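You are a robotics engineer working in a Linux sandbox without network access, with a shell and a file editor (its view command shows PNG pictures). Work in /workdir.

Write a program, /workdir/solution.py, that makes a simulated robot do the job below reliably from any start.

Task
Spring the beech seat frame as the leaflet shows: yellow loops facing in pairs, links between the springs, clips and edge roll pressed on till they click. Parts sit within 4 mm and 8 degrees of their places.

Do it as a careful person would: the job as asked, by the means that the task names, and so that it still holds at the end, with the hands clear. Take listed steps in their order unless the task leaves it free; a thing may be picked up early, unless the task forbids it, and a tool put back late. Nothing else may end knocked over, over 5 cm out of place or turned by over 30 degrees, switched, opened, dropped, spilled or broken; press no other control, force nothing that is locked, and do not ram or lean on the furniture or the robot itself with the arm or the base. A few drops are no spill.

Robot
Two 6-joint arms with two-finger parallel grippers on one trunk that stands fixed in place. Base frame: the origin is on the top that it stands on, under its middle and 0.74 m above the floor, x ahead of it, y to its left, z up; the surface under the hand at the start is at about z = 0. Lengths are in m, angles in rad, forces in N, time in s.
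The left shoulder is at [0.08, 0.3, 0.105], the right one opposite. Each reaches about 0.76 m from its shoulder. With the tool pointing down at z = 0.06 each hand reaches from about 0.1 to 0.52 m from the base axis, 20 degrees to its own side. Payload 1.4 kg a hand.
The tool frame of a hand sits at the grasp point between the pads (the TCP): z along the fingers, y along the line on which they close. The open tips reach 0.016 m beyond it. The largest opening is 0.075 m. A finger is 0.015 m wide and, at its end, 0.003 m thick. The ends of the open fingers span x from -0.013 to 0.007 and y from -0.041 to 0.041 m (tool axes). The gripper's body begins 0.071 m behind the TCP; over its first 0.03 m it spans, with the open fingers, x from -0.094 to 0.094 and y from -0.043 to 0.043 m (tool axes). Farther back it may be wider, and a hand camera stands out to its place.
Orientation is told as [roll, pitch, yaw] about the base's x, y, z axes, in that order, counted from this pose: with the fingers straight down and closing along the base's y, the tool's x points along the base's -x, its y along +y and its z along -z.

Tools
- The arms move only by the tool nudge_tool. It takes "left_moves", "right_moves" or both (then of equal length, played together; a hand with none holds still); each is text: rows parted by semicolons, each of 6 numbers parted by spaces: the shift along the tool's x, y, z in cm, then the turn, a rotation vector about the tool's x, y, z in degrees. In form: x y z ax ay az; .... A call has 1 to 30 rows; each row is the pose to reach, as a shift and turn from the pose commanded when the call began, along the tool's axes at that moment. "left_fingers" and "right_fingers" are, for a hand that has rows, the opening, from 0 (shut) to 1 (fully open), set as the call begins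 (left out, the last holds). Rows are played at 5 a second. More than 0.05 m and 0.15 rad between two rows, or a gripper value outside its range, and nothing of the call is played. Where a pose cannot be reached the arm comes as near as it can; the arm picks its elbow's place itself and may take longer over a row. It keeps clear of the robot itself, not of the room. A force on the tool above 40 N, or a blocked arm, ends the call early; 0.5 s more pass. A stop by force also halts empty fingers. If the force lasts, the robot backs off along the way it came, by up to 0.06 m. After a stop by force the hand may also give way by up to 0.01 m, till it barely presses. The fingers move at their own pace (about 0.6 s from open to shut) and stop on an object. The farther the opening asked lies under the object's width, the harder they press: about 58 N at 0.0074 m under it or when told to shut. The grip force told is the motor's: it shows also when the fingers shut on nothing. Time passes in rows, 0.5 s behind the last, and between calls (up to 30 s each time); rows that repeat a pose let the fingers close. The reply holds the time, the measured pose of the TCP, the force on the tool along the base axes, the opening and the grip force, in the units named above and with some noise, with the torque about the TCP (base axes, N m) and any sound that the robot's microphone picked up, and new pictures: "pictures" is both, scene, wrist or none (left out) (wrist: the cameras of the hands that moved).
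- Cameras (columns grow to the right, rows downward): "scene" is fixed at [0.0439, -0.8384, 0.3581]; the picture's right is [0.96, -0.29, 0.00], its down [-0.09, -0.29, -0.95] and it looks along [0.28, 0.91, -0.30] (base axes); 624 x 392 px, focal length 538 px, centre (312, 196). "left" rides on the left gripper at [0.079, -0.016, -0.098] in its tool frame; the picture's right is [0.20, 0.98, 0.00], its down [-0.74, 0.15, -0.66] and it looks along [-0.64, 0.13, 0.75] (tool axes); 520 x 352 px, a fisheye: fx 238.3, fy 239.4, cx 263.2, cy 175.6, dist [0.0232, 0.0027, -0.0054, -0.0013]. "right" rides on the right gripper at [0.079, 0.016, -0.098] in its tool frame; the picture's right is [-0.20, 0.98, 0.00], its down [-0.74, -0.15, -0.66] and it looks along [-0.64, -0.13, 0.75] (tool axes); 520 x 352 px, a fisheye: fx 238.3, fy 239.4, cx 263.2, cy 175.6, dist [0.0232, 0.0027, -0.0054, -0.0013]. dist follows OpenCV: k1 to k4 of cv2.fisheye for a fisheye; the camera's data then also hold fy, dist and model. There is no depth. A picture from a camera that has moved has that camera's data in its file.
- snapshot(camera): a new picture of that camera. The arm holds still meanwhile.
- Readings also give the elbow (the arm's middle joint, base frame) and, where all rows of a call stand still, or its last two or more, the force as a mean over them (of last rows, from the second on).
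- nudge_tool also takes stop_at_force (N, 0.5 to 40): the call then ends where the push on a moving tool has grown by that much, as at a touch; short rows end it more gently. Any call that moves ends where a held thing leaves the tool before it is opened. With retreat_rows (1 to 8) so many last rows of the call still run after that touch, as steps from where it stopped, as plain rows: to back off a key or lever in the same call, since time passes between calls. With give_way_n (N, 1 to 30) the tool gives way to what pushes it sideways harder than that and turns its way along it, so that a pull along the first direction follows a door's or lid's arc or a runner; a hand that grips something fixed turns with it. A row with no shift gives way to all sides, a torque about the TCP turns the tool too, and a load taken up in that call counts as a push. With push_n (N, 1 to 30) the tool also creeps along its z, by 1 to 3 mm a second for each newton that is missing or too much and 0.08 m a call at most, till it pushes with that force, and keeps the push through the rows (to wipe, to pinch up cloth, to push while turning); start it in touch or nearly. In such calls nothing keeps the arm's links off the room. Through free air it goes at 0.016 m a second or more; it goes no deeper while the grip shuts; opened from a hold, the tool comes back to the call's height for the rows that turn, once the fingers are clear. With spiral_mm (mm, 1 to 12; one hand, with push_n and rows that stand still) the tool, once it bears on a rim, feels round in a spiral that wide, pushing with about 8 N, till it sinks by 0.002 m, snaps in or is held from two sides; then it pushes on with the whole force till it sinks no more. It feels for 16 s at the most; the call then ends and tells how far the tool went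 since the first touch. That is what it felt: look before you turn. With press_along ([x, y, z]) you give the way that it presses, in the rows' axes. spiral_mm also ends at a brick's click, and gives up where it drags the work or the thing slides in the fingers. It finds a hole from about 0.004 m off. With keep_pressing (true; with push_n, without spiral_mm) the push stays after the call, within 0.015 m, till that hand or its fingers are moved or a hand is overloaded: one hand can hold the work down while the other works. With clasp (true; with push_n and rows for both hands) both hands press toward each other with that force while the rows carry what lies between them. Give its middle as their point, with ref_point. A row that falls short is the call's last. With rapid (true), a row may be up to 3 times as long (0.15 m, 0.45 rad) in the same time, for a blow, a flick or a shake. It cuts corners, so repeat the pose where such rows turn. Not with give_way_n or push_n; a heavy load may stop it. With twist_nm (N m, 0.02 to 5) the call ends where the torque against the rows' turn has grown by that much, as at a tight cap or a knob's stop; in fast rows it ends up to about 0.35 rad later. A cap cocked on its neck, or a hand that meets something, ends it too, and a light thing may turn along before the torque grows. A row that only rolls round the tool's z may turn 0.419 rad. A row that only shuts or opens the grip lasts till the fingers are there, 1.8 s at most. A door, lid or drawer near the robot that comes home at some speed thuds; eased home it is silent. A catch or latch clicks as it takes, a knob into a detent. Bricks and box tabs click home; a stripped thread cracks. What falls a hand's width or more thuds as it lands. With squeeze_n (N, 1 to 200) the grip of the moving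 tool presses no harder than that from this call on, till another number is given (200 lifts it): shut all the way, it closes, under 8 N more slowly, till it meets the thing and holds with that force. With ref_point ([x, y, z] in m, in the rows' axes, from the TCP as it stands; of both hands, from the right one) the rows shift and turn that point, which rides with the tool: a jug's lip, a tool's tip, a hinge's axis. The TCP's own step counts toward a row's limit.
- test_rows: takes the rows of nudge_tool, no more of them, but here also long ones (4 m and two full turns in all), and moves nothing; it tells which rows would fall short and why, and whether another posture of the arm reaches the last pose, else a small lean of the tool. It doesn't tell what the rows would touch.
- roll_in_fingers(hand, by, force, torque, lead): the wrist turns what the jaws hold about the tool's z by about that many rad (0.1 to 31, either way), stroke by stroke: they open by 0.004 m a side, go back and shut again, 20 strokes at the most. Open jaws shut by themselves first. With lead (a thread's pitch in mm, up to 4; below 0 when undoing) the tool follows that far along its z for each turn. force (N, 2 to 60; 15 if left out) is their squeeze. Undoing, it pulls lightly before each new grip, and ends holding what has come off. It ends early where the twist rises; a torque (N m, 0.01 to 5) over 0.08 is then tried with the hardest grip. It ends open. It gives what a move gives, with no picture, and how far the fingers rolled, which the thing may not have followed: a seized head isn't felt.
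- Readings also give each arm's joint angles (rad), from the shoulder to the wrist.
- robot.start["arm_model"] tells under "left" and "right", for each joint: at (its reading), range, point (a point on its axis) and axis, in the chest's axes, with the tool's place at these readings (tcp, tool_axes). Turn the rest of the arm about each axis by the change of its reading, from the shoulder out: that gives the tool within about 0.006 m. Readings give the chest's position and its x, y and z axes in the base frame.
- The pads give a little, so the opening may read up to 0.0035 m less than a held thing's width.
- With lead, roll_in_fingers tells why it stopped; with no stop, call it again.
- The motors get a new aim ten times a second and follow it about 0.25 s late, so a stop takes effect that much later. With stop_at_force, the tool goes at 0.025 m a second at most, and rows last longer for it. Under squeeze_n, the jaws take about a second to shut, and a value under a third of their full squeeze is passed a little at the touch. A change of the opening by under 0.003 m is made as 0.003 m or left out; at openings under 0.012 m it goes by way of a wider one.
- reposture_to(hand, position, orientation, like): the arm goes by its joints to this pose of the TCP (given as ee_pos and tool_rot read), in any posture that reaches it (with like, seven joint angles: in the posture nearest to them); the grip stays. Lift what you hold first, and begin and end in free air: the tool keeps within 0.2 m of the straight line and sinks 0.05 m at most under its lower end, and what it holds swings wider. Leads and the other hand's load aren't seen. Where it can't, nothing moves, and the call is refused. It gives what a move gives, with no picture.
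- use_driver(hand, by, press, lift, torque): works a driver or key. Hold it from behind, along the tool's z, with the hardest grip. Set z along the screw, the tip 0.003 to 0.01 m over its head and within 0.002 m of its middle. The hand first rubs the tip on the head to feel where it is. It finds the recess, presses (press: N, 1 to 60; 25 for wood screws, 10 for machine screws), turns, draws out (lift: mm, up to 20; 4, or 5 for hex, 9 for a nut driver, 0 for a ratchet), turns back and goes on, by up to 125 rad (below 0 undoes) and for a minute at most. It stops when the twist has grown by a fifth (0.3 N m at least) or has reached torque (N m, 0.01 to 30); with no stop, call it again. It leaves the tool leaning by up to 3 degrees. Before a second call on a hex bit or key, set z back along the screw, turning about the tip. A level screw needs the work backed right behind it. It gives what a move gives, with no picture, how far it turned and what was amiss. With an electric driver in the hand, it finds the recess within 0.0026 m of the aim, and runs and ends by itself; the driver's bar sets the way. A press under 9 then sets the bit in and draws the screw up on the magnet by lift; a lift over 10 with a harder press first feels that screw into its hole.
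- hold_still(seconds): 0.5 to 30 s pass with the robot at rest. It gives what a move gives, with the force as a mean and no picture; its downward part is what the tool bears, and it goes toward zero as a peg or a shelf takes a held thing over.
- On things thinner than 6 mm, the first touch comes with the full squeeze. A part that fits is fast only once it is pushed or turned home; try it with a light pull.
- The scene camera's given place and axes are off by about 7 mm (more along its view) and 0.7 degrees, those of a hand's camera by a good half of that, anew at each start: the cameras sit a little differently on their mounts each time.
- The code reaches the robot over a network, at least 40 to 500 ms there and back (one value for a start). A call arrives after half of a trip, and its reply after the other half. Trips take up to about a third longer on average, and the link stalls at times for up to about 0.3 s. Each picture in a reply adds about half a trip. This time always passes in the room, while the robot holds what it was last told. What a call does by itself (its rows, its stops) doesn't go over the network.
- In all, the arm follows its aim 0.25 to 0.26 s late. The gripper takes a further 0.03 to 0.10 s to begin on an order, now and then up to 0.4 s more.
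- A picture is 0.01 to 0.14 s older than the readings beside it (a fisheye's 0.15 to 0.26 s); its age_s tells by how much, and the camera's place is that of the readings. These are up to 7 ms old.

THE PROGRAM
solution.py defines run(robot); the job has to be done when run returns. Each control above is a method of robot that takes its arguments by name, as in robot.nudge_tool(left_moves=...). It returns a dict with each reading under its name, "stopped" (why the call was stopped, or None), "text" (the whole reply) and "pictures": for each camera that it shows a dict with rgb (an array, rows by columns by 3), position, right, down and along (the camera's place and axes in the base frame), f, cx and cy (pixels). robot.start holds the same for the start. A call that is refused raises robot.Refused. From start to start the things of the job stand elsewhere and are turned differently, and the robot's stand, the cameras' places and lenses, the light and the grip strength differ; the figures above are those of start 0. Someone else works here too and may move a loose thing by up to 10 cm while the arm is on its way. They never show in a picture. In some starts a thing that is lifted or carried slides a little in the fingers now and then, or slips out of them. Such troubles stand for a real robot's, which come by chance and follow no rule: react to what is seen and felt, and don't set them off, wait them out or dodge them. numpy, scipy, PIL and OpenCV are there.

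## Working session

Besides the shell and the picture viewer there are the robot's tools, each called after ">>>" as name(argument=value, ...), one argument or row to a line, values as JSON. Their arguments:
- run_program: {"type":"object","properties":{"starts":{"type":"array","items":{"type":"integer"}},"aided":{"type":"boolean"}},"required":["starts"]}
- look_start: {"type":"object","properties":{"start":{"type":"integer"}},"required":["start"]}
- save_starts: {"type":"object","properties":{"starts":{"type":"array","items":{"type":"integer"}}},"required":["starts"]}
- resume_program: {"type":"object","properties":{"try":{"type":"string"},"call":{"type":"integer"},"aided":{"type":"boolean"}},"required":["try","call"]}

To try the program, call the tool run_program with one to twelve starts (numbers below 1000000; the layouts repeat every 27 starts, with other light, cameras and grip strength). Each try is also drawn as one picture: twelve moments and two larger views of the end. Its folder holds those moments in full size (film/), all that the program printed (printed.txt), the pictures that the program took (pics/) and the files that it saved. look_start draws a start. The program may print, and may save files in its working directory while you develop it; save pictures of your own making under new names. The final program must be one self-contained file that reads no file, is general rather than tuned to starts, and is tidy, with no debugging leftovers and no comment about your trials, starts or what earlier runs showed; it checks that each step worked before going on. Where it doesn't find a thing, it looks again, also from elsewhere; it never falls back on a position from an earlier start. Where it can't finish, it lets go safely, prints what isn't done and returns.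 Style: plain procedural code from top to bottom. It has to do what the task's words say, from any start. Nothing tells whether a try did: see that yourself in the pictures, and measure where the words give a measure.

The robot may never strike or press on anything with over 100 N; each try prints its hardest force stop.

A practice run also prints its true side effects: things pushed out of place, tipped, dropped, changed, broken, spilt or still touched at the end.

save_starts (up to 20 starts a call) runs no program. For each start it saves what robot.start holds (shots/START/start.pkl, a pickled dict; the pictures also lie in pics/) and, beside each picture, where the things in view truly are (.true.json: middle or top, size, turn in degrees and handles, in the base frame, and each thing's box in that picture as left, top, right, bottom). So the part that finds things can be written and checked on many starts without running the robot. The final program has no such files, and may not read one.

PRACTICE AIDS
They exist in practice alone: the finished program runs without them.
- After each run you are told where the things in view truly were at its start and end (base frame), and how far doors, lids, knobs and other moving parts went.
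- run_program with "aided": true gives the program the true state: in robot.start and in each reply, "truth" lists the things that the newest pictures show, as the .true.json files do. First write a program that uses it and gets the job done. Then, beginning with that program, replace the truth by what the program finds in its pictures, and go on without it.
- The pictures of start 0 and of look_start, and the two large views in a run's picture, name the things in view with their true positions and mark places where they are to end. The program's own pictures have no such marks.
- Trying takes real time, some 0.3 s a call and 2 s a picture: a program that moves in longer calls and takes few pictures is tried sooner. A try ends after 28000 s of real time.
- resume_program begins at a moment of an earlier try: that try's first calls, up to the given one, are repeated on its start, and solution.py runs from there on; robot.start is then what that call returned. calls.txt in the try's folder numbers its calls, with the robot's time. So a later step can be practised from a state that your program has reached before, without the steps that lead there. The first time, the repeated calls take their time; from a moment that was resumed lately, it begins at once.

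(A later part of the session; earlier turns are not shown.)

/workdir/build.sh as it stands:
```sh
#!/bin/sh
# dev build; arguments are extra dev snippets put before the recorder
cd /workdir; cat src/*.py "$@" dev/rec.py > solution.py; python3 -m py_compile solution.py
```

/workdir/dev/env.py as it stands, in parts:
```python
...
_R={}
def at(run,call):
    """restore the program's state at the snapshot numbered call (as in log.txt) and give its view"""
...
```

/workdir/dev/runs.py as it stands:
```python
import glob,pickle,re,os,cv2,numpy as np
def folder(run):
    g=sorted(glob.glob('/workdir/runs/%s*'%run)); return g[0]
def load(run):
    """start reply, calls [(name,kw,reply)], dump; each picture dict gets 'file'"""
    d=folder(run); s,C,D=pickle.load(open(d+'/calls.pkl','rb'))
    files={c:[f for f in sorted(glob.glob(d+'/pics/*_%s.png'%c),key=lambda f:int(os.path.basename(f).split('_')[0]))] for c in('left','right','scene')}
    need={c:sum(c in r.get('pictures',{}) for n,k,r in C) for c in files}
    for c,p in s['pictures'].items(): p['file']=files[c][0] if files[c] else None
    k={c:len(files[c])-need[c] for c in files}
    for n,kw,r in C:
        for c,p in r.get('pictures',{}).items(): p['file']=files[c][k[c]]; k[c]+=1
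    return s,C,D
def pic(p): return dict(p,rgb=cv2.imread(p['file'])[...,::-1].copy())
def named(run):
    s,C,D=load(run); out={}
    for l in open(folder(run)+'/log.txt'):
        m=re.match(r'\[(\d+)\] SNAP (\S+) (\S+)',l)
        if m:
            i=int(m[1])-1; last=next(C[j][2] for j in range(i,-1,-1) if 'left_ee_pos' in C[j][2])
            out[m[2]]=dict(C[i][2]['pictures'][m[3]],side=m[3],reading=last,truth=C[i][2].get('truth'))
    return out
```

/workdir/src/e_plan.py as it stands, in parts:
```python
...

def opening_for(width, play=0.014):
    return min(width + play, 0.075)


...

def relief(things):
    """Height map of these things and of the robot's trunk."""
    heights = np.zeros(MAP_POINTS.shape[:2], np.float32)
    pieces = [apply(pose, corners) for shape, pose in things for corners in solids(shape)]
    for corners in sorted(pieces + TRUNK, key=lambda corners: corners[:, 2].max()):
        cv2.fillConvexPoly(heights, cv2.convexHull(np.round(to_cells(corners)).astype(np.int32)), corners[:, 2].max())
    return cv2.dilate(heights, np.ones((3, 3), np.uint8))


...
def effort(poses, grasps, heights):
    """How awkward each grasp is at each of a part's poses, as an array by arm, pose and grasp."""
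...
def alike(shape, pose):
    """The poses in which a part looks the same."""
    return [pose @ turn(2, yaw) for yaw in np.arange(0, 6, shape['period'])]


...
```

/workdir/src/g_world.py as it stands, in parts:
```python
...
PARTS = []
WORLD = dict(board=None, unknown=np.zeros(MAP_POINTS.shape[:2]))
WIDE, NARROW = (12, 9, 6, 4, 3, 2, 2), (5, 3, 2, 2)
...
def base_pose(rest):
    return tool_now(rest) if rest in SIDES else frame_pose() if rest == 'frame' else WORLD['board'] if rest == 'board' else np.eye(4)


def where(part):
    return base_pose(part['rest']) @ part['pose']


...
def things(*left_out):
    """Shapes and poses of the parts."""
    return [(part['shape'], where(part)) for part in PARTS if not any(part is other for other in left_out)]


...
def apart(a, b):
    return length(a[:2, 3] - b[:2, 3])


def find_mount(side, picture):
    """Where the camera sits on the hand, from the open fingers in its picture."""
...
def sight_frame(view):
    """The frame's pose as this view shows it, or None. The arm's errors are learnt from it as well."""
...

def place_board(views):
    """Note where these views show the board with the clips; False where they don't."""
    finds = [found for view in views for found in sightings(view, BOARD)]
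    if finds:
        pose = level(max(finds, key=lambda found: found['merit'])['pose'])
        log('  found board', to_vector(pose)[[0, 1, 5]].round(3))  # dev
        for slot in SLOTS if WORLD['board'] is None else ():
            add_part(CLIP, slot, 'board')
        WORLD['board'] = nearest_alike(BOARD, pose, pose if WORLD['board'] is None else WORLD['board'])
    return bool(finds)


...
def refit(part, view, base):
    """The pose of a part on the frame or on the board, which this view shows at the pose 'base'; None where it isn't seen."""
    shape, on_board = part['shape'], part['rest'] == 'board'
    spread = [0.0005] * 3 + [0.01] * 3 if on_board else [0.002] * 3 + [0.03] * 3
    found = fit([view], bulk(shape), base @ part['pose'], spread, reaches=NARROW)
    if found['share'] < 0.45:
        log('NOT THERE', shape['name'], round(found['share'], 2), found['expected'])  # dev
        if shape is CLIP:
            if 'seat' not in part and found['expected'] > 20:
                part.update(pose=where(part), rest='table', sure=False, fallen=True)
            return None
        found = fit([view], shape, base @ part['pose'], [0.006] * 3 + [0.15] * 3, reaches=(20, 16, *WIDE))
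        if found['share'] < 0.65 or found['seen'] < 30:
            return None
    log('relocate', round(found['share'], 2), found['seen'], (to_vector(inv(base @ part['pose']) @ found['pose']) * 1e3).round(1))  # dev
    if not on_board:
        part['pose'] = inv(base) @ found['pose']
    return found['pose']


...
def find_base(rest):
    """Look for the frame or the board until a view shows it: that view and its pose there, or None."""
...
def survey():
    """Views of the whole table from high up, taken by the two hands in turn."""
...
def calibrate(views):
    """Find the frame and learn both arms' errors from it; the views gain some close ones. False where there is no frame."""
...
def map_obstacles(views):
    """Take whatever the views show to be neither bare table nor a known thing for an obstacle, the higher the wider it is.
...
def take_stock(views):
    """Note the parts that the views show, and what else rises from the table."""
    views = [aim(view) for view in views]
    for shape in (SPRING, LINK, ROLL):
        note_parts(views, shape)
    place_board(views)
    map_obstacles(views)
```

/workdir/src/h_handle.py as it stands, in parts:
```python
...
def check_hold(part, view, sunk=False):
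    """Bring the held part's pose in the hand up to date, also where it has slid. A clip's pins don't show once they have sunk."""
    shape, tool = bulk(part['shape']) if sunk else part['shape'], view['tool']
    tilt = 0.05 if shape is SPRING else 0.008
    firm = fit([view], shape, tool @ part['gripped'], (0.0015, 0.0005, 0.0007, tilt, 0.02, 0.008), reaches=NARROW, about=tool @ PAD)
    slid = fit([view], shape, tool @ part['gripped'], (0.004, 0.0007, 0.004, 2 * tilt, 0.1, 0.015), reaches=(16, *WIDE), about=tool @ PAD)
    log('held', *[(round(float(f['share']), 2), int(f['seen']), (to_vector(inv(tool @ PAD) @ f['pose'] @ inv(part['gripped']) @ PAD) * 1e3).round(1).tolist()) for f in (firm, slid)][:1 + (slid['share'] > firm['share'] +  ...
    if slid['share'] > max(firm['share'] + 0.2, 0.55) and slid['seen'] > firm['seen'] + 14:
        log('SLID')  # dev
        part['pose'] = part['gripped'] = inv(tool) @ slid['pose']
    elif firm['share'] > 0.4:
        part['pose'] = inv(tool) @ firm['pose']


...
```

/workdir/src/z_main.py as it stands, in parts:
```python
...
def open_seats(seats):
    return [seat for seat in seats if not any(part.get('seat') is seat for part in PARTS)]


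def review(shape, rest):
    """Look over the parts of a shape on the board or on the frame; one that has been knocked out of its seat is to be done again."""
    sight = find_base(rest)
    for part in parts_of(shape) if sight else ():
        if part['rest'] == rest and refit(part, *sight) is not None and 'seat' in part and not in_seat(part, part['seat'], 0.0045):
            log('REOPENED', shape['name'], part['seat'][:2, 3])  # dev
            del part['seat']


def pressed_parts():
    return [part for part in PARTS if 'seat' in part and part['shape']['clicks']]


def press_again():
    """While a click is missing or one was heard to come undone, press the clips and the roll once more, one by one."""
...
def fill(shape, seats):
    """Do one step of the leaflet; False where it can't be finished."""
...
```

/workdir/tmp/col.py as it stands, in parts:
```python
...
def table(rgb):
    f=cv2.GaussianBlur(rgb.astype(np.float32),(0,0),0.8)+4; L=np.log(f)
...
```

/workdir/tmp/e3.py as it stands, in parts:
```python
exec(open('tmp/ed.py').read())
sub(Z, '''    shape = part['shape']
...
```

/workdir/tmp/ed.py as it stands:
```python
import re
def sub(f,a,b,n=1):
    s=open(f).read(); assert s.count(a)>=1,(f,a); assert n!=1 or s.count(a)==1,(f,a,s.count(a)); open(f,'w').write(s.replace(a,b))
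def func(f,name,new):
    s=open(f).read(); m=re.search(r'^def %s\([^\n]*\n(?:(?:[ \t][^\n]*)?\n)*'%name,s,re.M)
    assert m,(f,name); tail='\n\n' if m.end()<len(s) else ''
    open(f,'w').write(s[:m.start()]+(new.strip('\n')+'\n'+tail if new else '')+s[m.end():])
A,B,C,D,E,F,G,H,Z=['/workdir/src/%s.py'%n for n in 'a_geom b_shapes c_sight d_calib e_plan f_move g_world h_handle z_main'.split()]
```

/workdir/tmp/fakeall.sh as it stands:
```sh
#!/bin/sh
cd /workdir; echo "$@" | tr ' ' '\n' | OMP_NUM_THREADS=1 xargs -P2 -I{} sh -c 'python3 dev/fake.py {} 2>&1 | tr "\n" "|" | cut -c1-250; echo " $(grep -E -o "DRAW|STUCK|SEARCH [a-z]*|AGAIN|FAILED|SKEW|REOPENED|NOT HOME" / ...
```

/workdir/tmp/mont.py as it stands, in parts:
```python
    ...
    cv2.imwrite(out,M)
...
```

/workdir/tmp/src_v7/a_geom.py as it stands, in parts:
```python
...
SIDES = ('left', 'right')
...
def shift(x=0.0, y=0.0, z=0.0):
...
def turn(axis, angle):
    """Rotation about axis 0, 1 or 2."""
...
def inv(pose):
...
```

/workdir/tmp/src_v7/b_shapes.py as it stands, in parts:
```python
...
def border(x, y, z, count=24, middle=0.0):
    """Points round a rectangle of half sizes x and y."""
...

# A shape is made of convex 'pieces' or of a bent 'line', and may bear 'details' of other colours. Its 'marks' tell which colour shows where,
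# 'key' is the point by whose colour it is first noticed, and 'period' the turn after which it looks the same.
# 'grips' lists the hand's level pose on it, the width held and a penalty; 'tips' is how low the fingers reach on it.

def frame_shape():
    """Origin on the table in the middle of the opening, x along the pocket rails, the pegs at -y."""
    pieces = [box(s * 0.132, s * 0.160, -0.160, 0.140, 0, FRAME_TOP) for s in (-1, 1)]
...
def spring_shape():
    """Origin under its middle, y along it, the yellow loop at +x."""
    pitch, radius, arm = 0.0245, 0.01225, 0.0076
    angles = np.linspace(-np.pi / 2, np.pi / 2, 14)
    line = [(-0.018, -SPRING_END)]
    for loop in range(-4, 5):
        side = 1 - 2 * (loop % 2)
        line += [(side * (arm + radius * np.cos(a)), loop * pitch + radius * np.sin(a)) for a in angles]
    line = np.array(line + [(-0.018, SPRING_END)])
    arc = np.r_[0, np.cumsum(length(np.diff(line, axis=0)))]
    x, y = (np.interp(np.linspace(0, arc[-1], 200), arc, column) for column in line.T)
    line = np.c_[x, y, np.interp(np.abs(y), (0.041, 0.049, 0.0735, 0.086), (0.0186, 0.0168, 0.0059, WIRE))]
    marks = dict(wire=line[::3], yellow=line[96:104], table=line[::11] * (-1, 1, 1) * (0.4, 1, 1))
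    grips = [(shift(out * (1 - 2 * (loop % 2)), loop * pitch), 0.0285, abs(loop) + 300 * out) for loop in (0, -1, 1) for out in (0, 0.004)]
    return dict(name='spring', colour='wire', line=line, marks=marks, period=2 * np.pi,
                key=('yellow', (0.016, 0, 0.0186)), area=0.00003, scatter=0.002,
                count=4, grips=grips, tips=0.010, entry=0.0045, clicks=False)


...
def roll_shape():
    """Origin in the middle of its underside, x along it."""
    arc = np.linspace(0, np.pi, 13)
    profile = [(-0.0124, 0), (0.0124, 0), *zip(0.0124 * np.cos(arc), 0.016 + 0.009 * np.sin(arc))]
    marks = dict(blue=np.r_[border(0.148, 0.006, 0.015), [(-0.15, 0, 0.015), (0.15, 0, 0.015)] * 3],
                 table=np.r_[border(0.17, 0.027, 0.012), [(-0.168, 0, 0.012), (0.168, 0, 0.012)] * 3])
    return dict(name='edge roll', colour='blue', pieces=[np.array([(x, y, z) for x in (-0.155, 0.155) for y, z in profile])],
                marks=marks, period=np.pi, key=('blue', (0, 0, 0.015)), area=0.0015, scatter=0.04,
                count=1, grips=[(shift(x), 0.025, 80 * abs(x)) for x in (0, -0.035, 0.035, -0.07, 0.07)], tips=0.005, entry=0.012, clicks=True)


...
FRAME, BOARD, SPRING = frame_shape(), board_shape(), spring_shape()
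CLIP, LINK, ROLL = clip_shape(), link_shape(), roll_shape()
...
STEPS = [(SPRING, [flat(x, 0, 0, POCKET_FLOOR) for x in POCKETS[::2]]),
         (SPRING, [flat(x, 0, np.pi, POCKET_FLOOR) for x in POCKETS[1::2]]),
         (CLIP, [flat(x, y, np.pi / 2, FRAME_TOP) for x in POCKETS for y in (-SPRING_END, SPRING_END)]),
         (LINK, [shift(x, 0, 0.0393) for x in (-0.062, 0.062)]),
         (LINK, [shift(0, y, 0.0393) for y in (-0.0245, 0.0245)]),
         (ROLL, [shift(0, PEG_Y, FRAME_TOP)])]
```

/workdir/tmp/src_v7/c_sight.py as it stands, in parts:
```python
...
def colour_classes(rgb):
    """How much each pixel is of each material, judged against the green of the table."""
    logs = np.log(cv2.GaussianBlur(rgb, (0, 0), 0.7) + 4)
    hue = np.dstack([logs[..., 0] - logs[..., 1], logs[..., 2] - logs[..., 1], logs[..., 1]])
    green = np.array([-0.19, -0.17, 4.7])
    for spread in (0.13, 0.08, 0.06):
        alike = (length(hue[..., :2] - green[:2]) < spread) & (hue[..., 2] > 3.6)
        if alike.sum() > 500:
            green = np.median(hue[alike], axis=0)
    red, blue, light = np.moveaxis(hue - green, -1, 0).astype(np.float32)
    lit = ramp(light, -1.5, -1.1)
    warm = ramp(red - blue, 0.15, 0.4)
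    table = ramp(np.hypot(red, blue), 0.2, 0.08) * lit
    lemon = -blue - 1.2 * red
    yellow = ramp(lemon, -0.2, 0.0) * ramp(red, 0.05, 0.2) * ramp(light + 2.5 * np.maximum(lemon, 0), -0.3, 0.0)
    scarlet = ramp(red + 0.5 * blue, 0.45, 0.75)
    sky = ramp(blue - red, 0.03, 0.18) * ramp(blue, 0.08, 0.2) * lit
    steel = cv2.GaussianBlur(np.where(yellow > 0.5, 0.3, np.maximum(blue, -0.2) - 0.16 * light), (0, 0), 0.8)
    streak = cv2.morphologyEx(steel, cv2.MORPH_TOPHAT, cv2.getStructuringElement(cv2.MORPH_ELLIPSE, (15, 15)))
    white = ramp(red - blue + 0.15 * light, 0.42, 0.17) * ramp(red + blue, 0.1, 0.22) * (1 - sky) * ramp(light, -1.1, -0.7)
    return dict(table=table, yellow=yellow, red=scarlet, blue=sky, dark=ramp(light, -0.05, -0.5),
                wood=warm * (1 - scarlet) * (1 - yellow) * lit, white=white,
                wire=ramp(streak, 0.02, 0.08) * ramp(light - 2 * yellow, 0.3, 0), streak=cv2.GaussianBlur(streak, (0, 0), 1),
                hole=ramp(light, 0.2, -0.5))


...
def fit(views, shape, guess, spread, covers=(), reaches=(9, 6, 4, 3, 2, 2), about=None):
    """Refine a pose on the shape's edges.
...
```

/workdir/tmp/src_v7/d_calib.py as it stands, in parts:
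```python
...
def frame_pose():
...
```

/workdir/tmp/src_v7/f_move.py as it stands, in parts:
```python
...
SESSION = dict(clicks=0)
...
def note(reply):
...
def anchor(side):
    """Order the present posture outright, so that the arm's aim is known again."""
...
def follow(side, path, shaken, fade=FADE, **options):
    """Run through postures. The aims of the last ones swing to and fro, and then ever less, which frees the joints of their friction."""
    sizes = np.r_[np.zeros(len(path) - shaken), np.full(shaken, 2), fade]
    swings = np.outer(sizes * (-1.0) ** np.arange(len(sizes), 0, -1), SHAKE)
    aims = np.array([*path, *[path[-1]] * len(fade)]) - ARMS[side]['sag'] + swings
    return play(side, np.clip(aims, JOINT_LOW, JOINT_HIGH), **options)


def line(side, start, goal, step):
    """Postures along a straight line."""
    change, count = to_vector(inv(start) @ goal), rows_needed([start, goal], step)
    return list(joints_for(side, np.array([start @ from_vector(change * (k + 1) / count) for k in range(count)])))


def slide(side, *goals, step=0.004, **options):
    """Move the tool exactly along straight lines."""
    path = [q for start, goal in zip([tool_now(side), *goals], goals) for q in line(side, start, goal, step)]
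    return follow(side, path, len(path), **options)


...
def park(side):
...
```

```bash
cd /workdir && ls shots | head -3; ls shots/0 shots/0/pics; python3 - <<'E'
import json,glob
f=sorted(glob.glob('shots/0/pics/*left.true.json')+glob.glob('shots/0/*left.true.json'))[0]
print(open(f).read()[:900])
E
cat dev/env.py | head -70
```

```text
0
1
10
shots/0:
pics
start.pkl

shots/0/pics:
000_left.json
000_left.png
000_left.true.json
000_right.json
000_right.png
000_right.true.json
000_scene.json
000_scene.png
000_scene.true.json
{"time_s": 0.0, "things": [{"name": "beech seat frame", "centre": [0.32, 0.131, 0.022], "size": [0.32, 0.3, 0.044], "yaw": 102.0, "tilt": 0, "foot_top_z": [0.0, 0.044], "box": [-12, -101, 301, 160]}, {"name": "zigzag spring", "centre": [0.255, 0.474, 0.01], "size": [0.046, 0.227, 0.022], "yaw": -8.0, "tilt": 0, "foot_top_z": [-0.001, 0.021], "box": [362, -77, 529, 87]}, {"name": "zigzag spring", "centre": [0.339, 0.472, 0.01], "size": [0.046, 0.227, 0.022], "yaw": 0.0, "tilt": 0, "foot_top_z": [-0.001, 0.021], "box": [343, 24, 505, 125]}, {"name": "zigzag spring", "centre": [0.431, 0.491, 0.01], "size": [0.046, 0.227, 0.022], "yaw": -179.0, "tilt": 0, "foot_top_z": [-0.001, 0.021], "box": [335, 118, 477, 177]}, {"name": "zigzag spring", "centre": [0.503, 0.458, 0.01], "size": [0.046, 0.227, 0.022], "yaw": -2.0, "tilt": 0, "foot_top_z": [-0.001, 0.021], "box": [295, 162, 437, 217]}, {"nam
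import sys,glob,pickle,os,time
sys.path.insert(0,'/workdir/dev'); sys.path.insert(0,'/workdir/tmp')
for _f in sorted(glob.glob('/workdir/src/*.py')): exec(compile(open(_f).read(),_f,'exec'))
from mont import mont
import runs
np.set_printoptions(precision=2,suppress=True,linewidth=200)
def read_pose(r,side):
    pose=shift(*r[side+'_ee_pos']); pose[:3,:3]=Rotation.from_euler('xyz',r[side+'_tool_rot']).as_matrix(); return pose@TOOL_DOWN
def old(run):
    out={}
    for n,c,r,l in pickle.load(open(f'/workdir/runs/{run}/log.pkl','rb')):
        if c!='both': out[n]=dict(r['pictures'][c],side=c,reading=l,truth=r.get('truth'))
    return out
def draw(view,items,crop=(0,0,520,352),s=2,edges=True,gamma=1):
    im=(view['rgb'][crop[1]:crop[3],crop[0]:crop[2],::-1]/255)**gamma*255
    im=cv2.resize(im.astype(np.uint8),None,fx=s,fy=s,interpolation=cv2.INTER_CUBIC)
    for it in items:
        shape,pose=it[:2]; clear=clear_pixels(view,it[2] if len(it)>2 else ())
        P,px,n,c=edge_model(view,shape,pose,clear,True)
        if len(P)<3: continue
        o,w=find_edges(view,px,n,c,2,clear)
        for p,oo,ww in zip(px,o,w):
            u,v=np.round((p-crop[:2]+.5)*s-.5).astype(int)
            col=(0,255,0) if ww>0.3 and abs(oo)<0.5 else (0,255,255) if ww>0.3 and abs(oo)<1 else (255,0,255) if ww>0.3 else (0,0,255)
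            if 0<=u<im.shape[1]-1 and 0<=v<im.shape[0]-1: im[v:v+1+(s>1.4),u:u+1+(s>1.4)]=col
    return im
def mount_of(p,width=0.075):
    M=inv(read_pose(p['reading'],p['side']))@camera_pose(p); v=make_view(p,M); v['blind']=blank(v); v['blind'][245:]=1
    X=fit([v],finger_shape(width),np.eye(4),[.004]*3+[.004]*3,reaches=(16,12,9,6,4,3,2,2),about=M)['pose']; return inv(X)@M
def start_pic(st,h): return dict(st['pictures'][h],side=h,reading=st)
def tview(p,M,T=None):
    T=read_pose(p['reading'],p['side']) if T is None else T
    v=make_view(p,T@M); v['tool']=T; v['blind']=blind_spot(v,T,p['reading'][p['side']+'_grip_width']); return v
def shapefit(make,x,items,sig,reaches=(4,3,2,2,2,2),spread=[.004]*3+[.05]*3):
    """items: [view,pose,covers]; x in mm"""
    from scipy.spatial import cKDTree
    x=np.array(x,float); n=len(x)
    def res(v,X,x,E):
        P,px,nn,c=edge_model(v,make(x*1e-3),X,np.ones((352,520),np.uint8),True); i=cKDTree(px).query(E)[1]; return ((E-px[i])*nn[i]).sum(1)
    for reach in reaches:
        N=n+6*len(items); H=np.eye(N)*1e-9; g=np.zeros(N); R=[]
        for k,(v,X,cov) in enumerate(items):
            cl=clear_pixels(v,cov); P,px,nn,c=edge_model(v,make(x*1e-3),X,cl,True); o,w=find_edges(v,px,nn,c,reach,cl); E=(px+nn*o[:,None])[w>0.4]
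            sl=slice(n+6*k,n+6*k+6); H[sl,sl]+=np.diag(1/np.array(spread)**2)
            if len(E)<10: continue
            r=res(v,X,x,E); J=np.zeros((len(r),N)); R.append(r)
            for j in range(n): d=np.eye(n)[j]*0.3; J[:,j]=(res(v,X,x+d,E)-res(v,X,x-d,E))/0.6
            for j in range(6): d=np.eye(6)[j]*(3e-4 if j<3 else 5e-3); J[:,n+6*k+j]=(res(v,X@from_vector(d),x,E)-res(v,X@from_vector(-d),x,E))/2/d[j]
            w=1/(1+(r/(reach/4))**2); H+=J.T*w@J; g-=J.T*w@r
        H[:n,:n]+=np.diag(1/np.array(sig,float)**2); d=np.linalg.solve(H,g); x=x+d[:n]
        for k,it in enumerate(items): it[1]=it[1]@from_vector(d[n+6*k:n+6*k+6])
    print('fit',x,'+-',np.sqrt(np.diag(np.linalg.inv(H))[:n]),'res',np.median(np.abs(np.concatenate(R)))); return x
def recentre(v,X,mid,colour,rad=45):
    c=project(v,apply(X,np.array(mid))); yy,xx=np.indices((352,520))
    for _ in range(4):
        m=(v['colours'][colour]>0.6)&(np.hypot(xx-c[0],yy-c[1])<rad)&(v['blind']==0); c=np.array([xx[m].mean(),yy[m].mean()])
    import cam
    d=v['camera'][:3,:3]@cam.ray_c(dict(f=v['focal'][0],fy=v['focal'][1],cx=v['centre'][0],cy=v['centre'][1],dist=v['dist']),c)
    p=apply(X,np.array(mid)); e=v['camera'][:3,3]; return shift(*(e+d*length(p-e)-p))@X

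def log(*a): print(*a)
def setup(st):
    for h in SIDES:
        p=start_pic(st,h); p=p if 'rgb' in p else runs.pic(p)
        ARMS[h]['nominal']=inv(read_pose(st,h))@camera_pose(p); ARMS[h]['mount']=mount_of(p)
def cview(p):
    h=p['side']; v=make_view(p,None); v.update(side=h,q=inverse(h,camera_pose(p)@inv(ARMS[h]['nominal']))); aim(v)
    v['blind']=blind_spot(v,v['tool'],p['reading'][h+'_grip_width']); return v
SH={S['name']:S for S in(SPRING,CLIP,LINK,ROLL)}
_R={}
```

```bash
cd /workdir && sed -n '70,120p' dev/env.py; cat tmp/runs.py 2>/dev/null || cat dev/runs.py
```

```text
_R={}
def at(run,call):
    """restore the program's state at the snapshot numbered call (as in log.txt) and give its view"""
    if run not in _R: _R[run]=runs.load(run)
    s,C,D=_R[run]; i,(B,A,P,b)=[x for x in D['views'] if x[0]<=call][-1]
    import copy; B,A,P=copy.deepcopy((B,A,P))
    BELIEF.update(B); WORLD.update(board=b,unknown=D['unknown']); PARTS[:]=[dict(p,shape=SH[p['shape']]) for p in P]
    for h in SIDES: ARMS[h].update(A[h])
    side=C[i-1][1]['camera']; p=runs.pic(C[i-1][2]['pictures'][side])
    class R:
        def snapshot(s,camera): return dict(pictures={side:p})
    SESSION['robot']=R(); v=look(side); v['call']=i; return v
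def label(im,t): cv2.putText(im,str(t),(5,18),0,0.6,(0,255,255),1); return im
import glob,pickle,re,os,cv2,numpy as np
def folder(run):
    g=sorted(glob.glob('/workdir/runs/%s*'%run)); return g[0]
def load(run):
    """start reply, calls [(name,kw,reply)], dump; each picture dict gets 'file'"""
    d=folder(run); s,C,D=pickle.load(open(d+'/calls.pkl','rb'))
    files={c:[f for f in sorted(glob.glob(d+'/pics/*_%s.png'%c),key=lambda f:int(os.path.basename(f).split('_')[0]))] for c in('left','right','scene')}
    need={c:sum(c in r.get('pictures',{}) for n,k,r in C) for c in files}
    for c,p in s['pictures'].items(): p['file']=files[c][0] if files[c] else None
    k={c:len(files[c])-need[c] for c in files}
    for n,kw,r in C:
        for c,p in r.get('pictures',{}).items(): p['file']=files[c][k[c]]; k[c]+=1
    return s,C,D
def pic(p): return dict(p,rgb=cv2.imread(p['file'])[...,::-1].copy())
def named(run):
    s,C,D=load(run); out={}
    for l in open(folder(run)+'/log.txt'):
        m=re.match(r'\[(\d+)\] SNAP (\S+) (\S+)',l)
        if m:
            i=int(m[1])-1; last=next(C[j][2] for j in range(i,-1,-1) if 'left_ee_pos' in C[j][2])
            out[m[2]]=dict(C[i][2]['pictures'][m[3]],side=m[3],reading=last,truth=C[i][2].get('truth'))
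    return out
```

```bash
cd /workdir && cat > tmp/k1.py <<'E'
exec(open('/workdir/dev/env.py').read())
log=lambda *a:None
out=[]
for r in sorted(os.listdir('runs')):
    if not r.startswith(tuple(sys.argv[2:])): continue
    s,C,D=runs.load(r)
    for i,(B,A,P,b) in D['views']:
        if not any(p['shape']=='link' and p['rest']=='frame' for p in P): continue
        v=at(r,i)
        if apart(v['camera'],frame_pose())>0.25: continue
        F=sight_frame(v)
        if F is None: continue
        for k,p in enumerate(PARTS):
            if p['shape'] is LINK and p['rest']=='frame':
                seat=p.get('seat',p.get('bound')); cov=things(p) if 0 else [(q['shape'],where(q)) for q in PARTS if q['rest'] in SIDES]
                f=fit([v],LINK,F@p['pose'],[.002]*3+[.03]*3,cov,reaches=NARROW)
                f=fit([v],LINK,f['pose'],[.003]*3+[.03]*3,cov,reaches=NARROW)
                if f['share']<0.7 or f['seen']<20: continue
                X=inv(F)@f['pose']; cam=(inv(F)@v['camera'])[:3,3]
                out.append(dict(run=r,call=i,k=k,seat=seat[:3,3],pos=X[:3,3],cam=cam,seen=f['seen'],cov=f['covariance'],X=X,side=v['side']))
    _R.clear()
pickle.dump(out,open(sys.argv[1],'wb'))
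E
OMP_NUM_THREADS=1 python3 tmp/k1.py tmp/k1a.pkl 029 & OMP_NUM_THREADS=1 python3 tmp/k1.py tmp/k1b.pkl 028 032_start4; wait
cat > tmp/k2.py <<'E'
import pickle,numpy as np,collections
np.set_printoptions(precision=2,suppress=True,linewidth=200)
O=pickle.load(open('tmp/k1a.pkl','rb'))+pickle.load(open('tmp/k1b.pkl','rb'))
z=np.array([o['pos'][2] for o in O])*1e3; seen=np.array([o['seen'] for o in O]); print(len(O),'z',z.mean(),z.std(),'close',z[seen>65].mean(),z[seen>65].std())
for z0 in (None,.0375,.038,.0385,.039,.0395):
    G=collections.defaultdict(list)
    for o in O:
        p=o['pos'].copy()
        if z0 is not None:
            d=p+[0,0,.014]-o['cam']; p=p+d*(z0-p[2])/d[2]
        G[o['run'],o['k']].append(np.r_[(p-o['seat'])[:2]*1e3,o['seen']])
    res=np.concatenate([(np.array(g)-np.r_[np.median(np.array(g)[:,:2],0),0]) for g in G.values() if len(g)>3])
    m=np.array([np.median(g,0)[:2] for g in G.values()])
    print(z0,'sd',res[:,:2].std(0),'close',res[res[:,2]>65,:2].std(0),'mean',m.mean(0),'sd',m.std(0),'worst',np.sort(np.hypot(*m.T))[-6:])
    if z0 in(None,.0385): print([ (k[1],np.median(g,0)[:2]) for k,g in G.items() if k[0]=='032_start4'])
E
python3 tmp/k2.py
```

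```text
739 z 38.706264123192746 0.5999762307792834 close 38.8960691558598 0.5526909646918108
None sd [0.56 0.46] close [0.56 0.31] mean [ 0.26 -0.07] sd [1.08 0.93] worst [2.45 2.81 2.88 2.99 3.15 3.26]
[(16, array([0.13, 0.07])), (4, array([2.25, 0.29])), (15, array([0.72, 0.53]))]
0.0375 sd [1.03 0.85] close [0.84 0.64] mean [-0.16  0.5 ] sd [1.2  1.02] worst [2.77 2.79 2.8  3.03 3.13 3.71]
0.038 sd [0.74 0.62] close [0.62 0.46] mean [-0.02  0.26] sd [1.08 0.97] worst [2.45 2.58 2.74 2.89 2.91 3.16]
0.0385 sd [0.53 0.46] close [0.47 0.32] mean [0.14 0.04] sd [1.05 0.94] worst [2.51 2.53 2.55 2.8  3.08 3.21]
[(16, array([0.14, 0.07])), (4, array([2.53, 0.17])), (15, array([0.61, 0.44]))]
0.039 sd [0.5  0.43] close [0.51 0.28] mean [ 0.27 -0.19] sd [1.16 0.94] worst [2.65 2.7  2.71 2.75 3.33 3.51]
0.0395 sd [0.69 0.57] close [0.7  0.39] mean [ 0.41 -0.39] sd [1.32 0.98] worst [2.94 2.99 3.25 3.4  3.59 3.8 ]
```

```bash
cd /workdir && cat > tmp/e1.py <<'E'
exec(open('tmp/ed.py').read())
s=open(B).read().replace('0.0393','0.039'); open(B,'w').write(s)
sub(G,"[0.002] * 3 + [0.03] * 3","[0.003, 0.003, 0.002] + [0.03] * 3")
sub(Z,"part['seat'], 0.0045)","part['seat'], 0.004)")
sub(G,'''    """Note the parts that the views show, and what else rises from the table."""''','''    """Note the parts that the views show, and what else rises from the table; False where the board isn't to be found."""''')
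sub(G,'''    place_board(views)
    map_obstacles(views)''','''    place_board(views)
    map_obstacles(views)
    return WORLD['board'] is not None or find_base('board') is not None''')
func(Z,'run','''
def follow_leaflet():
    """Do the steps in turn. After each, look its parts over and mend what has come undone before going on."""
    for count, (shape, seats) in enumerate(STEPS, 1):
        if not fill(shape, seats):
            return
        if shape is not CLIP:
            review(SPRING if shape is SPRING else LINK, 'frame')
        if shape['clicks']:
            press_again()
        if not all(fill(*step) for step in STEPS[:count]):
            return


def report():
    for shape, seats in STEPS:
        for seat in open_seats(seats):
            print(f"Not done: the {shape['name']} at x = {seat[0, 3]:.3f}, y = {seat[1, 3]:.3f} on the frame.")
    if SESSION['clicks'] < len(pressed_parts()):
        print('Not done: a clip or the edge roll is in its place but has not been heard to click.')


def run(robot):
    SESSION['robot'] = robot
    note(robot.start)
    for side in SIDES:
        find_mount(side, robot.start['pictures'][side])
        anchor(side)
    views = survey()
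    map_obstacles(views)
    if calibrate(views) and take_stock(views):
        follow_leaflet()
    for side in SIDES:
        park(side)
    report()
''')
s=open(A).read()
if not s.startswith('"""'):
    open(A,'w').write('''"""Springs a beech seat frame: zigzag springs, clips, links and the edge roll, in the leaflet's order.

The hand cameras survey the table, and the frame serves as a gauge for the arms' errors. Every part is looked at from close by
before it is taken, and together with its seat before it is let go. Clips and the roll are pressed till they are heard to click.
"""
'''+s)
E
python3 tmp/e1.py
cat > final.sh <<'E'
#!/bin/sh
# final build: no dev lines
cd /workdir; cat src/*.py | grep -v '# dev$' > ${1:-solution.py}; python3 -m py_compile ${1:-solution.py}
E
chmod +x final.sh; ./final.sh tmp/final.py; wc tmp/final.py; awk 'length>135{print FILENAME":"NR": "length}' tmp/final.py; python3 -m pyflakes tmp/final.py 2>&1 | head; grep -n "log(" tmp/final.py
python3 - <<'E'
import ast,re
s=open('tmp/final.py').read(); t=ast.parse(s)
names=[n.name for n in t.body if isinstance(n,ast.FunctionDef)]
for n in t.body:
    if isinstance(n,ast.Assign):
        names+=[x.id for tg in n.targets for x in ast.walk(tg) if isinstance(x,ast.Name) and isinstance(x.ctx,ast.Store)]
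print([n for n in names if len(re.findall(r'\b%s\b'%n,s))<2], [n for n in set(names) if names.count(n)>1])
for f in t.body:
    if isinstance(f,ast.FunctionDef):
        st={x.id for x in ast.walk(f) if isinstance(x,ast.Name) and isinstance(x.ctx,ast.Store)}|{a.arg for a in f.args.args}
        ld={x.id for x in ast.walk(f) if isinstance(x,ast.Name) and isinstance(x.ctx,ast.Load)}
        if st-ld-{'_'}: print('unused',f.name,st-ld-{'_'})
        if st&set(names): print('shadows',f.name,st&set(names))
E
```

```text
 1606  9439 75233 tmp/final.py
tmp/final.py:158: 141
tmp/final.py:202: 139
tmp/final.py:232: 143
tmp/final.py:635: 137
tmp/final.py:759: 137
tmp/final.py:1242: 138
tmp/final.py:1351: 137
tmp/final.py:1404: 136
python3.13: No module named pyflakes
280:    logs = np.log(cv2.GaussianBlur(rgb, (0, 0), 0.7) + 4)
['run'] []
shadows spring_shape {'line'}
shadows colour_classes {'alike'}
shadows paint {'line'}
shadows edge_model {'line'}
shadows opening_for {'play'}
shadows relief {'things'}
```

```bash
cd /workdir && cat > tmp/e1.py <<'E'
exec(open('tmp/ed.py').read())
sub(F,'def line(side','def straight(side'); sub(F,'for q in line(side','for q in straight(side')
sub(C,'''        alike = (length''','''        table = (length'''); sub(C,'if alike.sum() > 500','if table.sum() > 500'); sub(C,'hue[alike]','hue[table]')
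sub(E,'''def opening_for(width, play=0.014):
    return min(width + play, 0.075)''','''def opening_for(width, spare=0.014):
    return min(width + spare, 0.075)''')
sub(E,'def relief(things):','def relief(placed):'); sub(E,'Height map of these things and','Height map of these shapes at their poses and'); sub(E,'for shape, pose in things for corners','for shape, pose in placed for corners')
sub(B,'''# A shape is made of convex 'pieces' or of a bent 'line', and may bear 'details' of other colours. Its 'marks' tell which colour shows where,
# 'key' is the point by whose colour it is first noticed, and 'period' the turn after which it looks the same.
# 'grips' lists the hand's level pose on it, the width held and a penalty; 'tips' is how low the fingers reach on it.
''','''# A shape is made of convex 'pieces' or of a bent 'line', and may bear 'details' of other colours. Its 'marks' tell which colour
# shows where, and 'period' is the turn after which it looks the same. It is first noticed by the colour at its 'key' point,
# as a patch of at least 'area', whose middle lies about 'scatter' from that point.
# 'grips' lists the hand's level pose on it, the width held and a penalty; 'tips' is how low the fingers reach on it.
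# 'entry' is how far it sinks into its seat from the first touch.
''')
sub(B,'''    grips = [(shift(out * (1 - 2 * (loop % 2)), loop * pitch), 0.0285, abs(loop) + 300 * out) for loop in (0, -1, 1) for out in (0, 0.004)]
''','''    grips = [(shift(out * (1 - 2 * (loop % 2)), loop * pitch), 0.0285, abs(loop) + 300 * out)
             for loop in (0, -1, 1) for out in (0, 0.004)]
''')
sub(B,'''    return dict(name='edge roll', colour''','''    grips = [(shift(x), 0.025, 80 * abs(x)) for x in (0, -0.035, 0.035, -0.07, 0.07)]
    return dict(name='edge roll', colour''')
sub(B,'''count=1, grips=[(shift(x), 0.025, 80 * abs(x)) for x in (0, -0.035, 0.035, -0.07, 0.07)], tips''','''count=1, grips=grips, tips''')
sub(F,'''"""Run through postures. The aims of the last ones swing to and fro, and then ever less, which frees the joints of their friction."""''','''"""Run through postures. The aims of the last ones swing to and fro, and then ever less, which frees the joints from friction."""''')
E
python3 tmp/e1.py; ./final.sh tmp/final.py; awk 'length>135{print NR": "$0}' tmp/final.py
```

```text
639:     return np.concatenate([border(*(np.abs(corners[:, :2]).max(0) + spare) * scale, corners[:, 2].min(), 60) for scale in (1, 0.6, 0.2)])
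1246:     slid = fit([view], shape, tool @ part['gripped'], (0.004, 0.0007, 0.004, 2 * tilt, 0.1, 0.015), reaches=(16, *WIDE), about=tool @ PAD)
1355:     """Push the held part straight down, ever harder until more than so many clicks have been heard, and ease off where it has got to."""
1408:     costs = effort([where(part) @ turn(2, skew) for skew in skews] + [base_pose(rest) @ pose for rest, pose in places], grasps, heights)
```

```bash
cd /workdir && cat > tmp/e1.py <<'E'
exec(open('tmp/ed.py').read())
sub(E,'''    return np.concatenate([border(*(np.abs(corners[:, :2]).max(0) + spare) * scale, corners[:, 2].min(), 60) for scale in (1, 0.6, 0.2)])''','''    size, lowest = np.abs(corners[:, :2]).max(0) + spare, corners[:, 2].min()
    return np.concatenate([border(*size * scale, lowest, 60) for scale in (1, 0.6, 0.2)])''')
sub(H,'''    tilt = 0.05 if shape is SPRING else 0.008
    firm = fit([view], shape, tool @ part['gripped'], (''','''    tilt, guess = 0.05 if shape is SPRING else 0.008, tool @ part['gripped']
    firm = fit([view], shape, guess, (''')
sub(H,'''    slid = fit([view], shape, tool @ part['gripped'], (''','''    slid = fit([view], shape, guess, (''')
sub(H,'''"""Push the held part straight down, ever harder until more than so many clicks have been heard, and ease off where it has got to."""''','''"""Push the held part straight down, ever harder until more than so many clicks have been heard, then ease off."""''')
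sub(Z,'''    costs = effort([where(part) @ turn(2, skew) for skew in skews] + [base_pose(rest) @ pose for rest, pose in places], grasps, heights)
''','''    poses = [where(part) @ turn(2, skew) for skew in skews] + [base_pose(rest) @ pose for rest, pose in places]
    costs = effort(poses, grasps, heights)
''')
E
python3 tmp/e1.py; ./build.sh && sh tmp/fakeall.sh 2 5 2>&1 | cut -c1-200; cp -r src tmp/src_v8
```

```text
layout 5 in place 17 of 17; picks 19 calls 384 pics 91 sim 910 s, cpu 44 s|	 
layout 2 in place 17 of 17; picks 20 calls 381 pics 94 sim 906 s, cpu 51 s|	 
```

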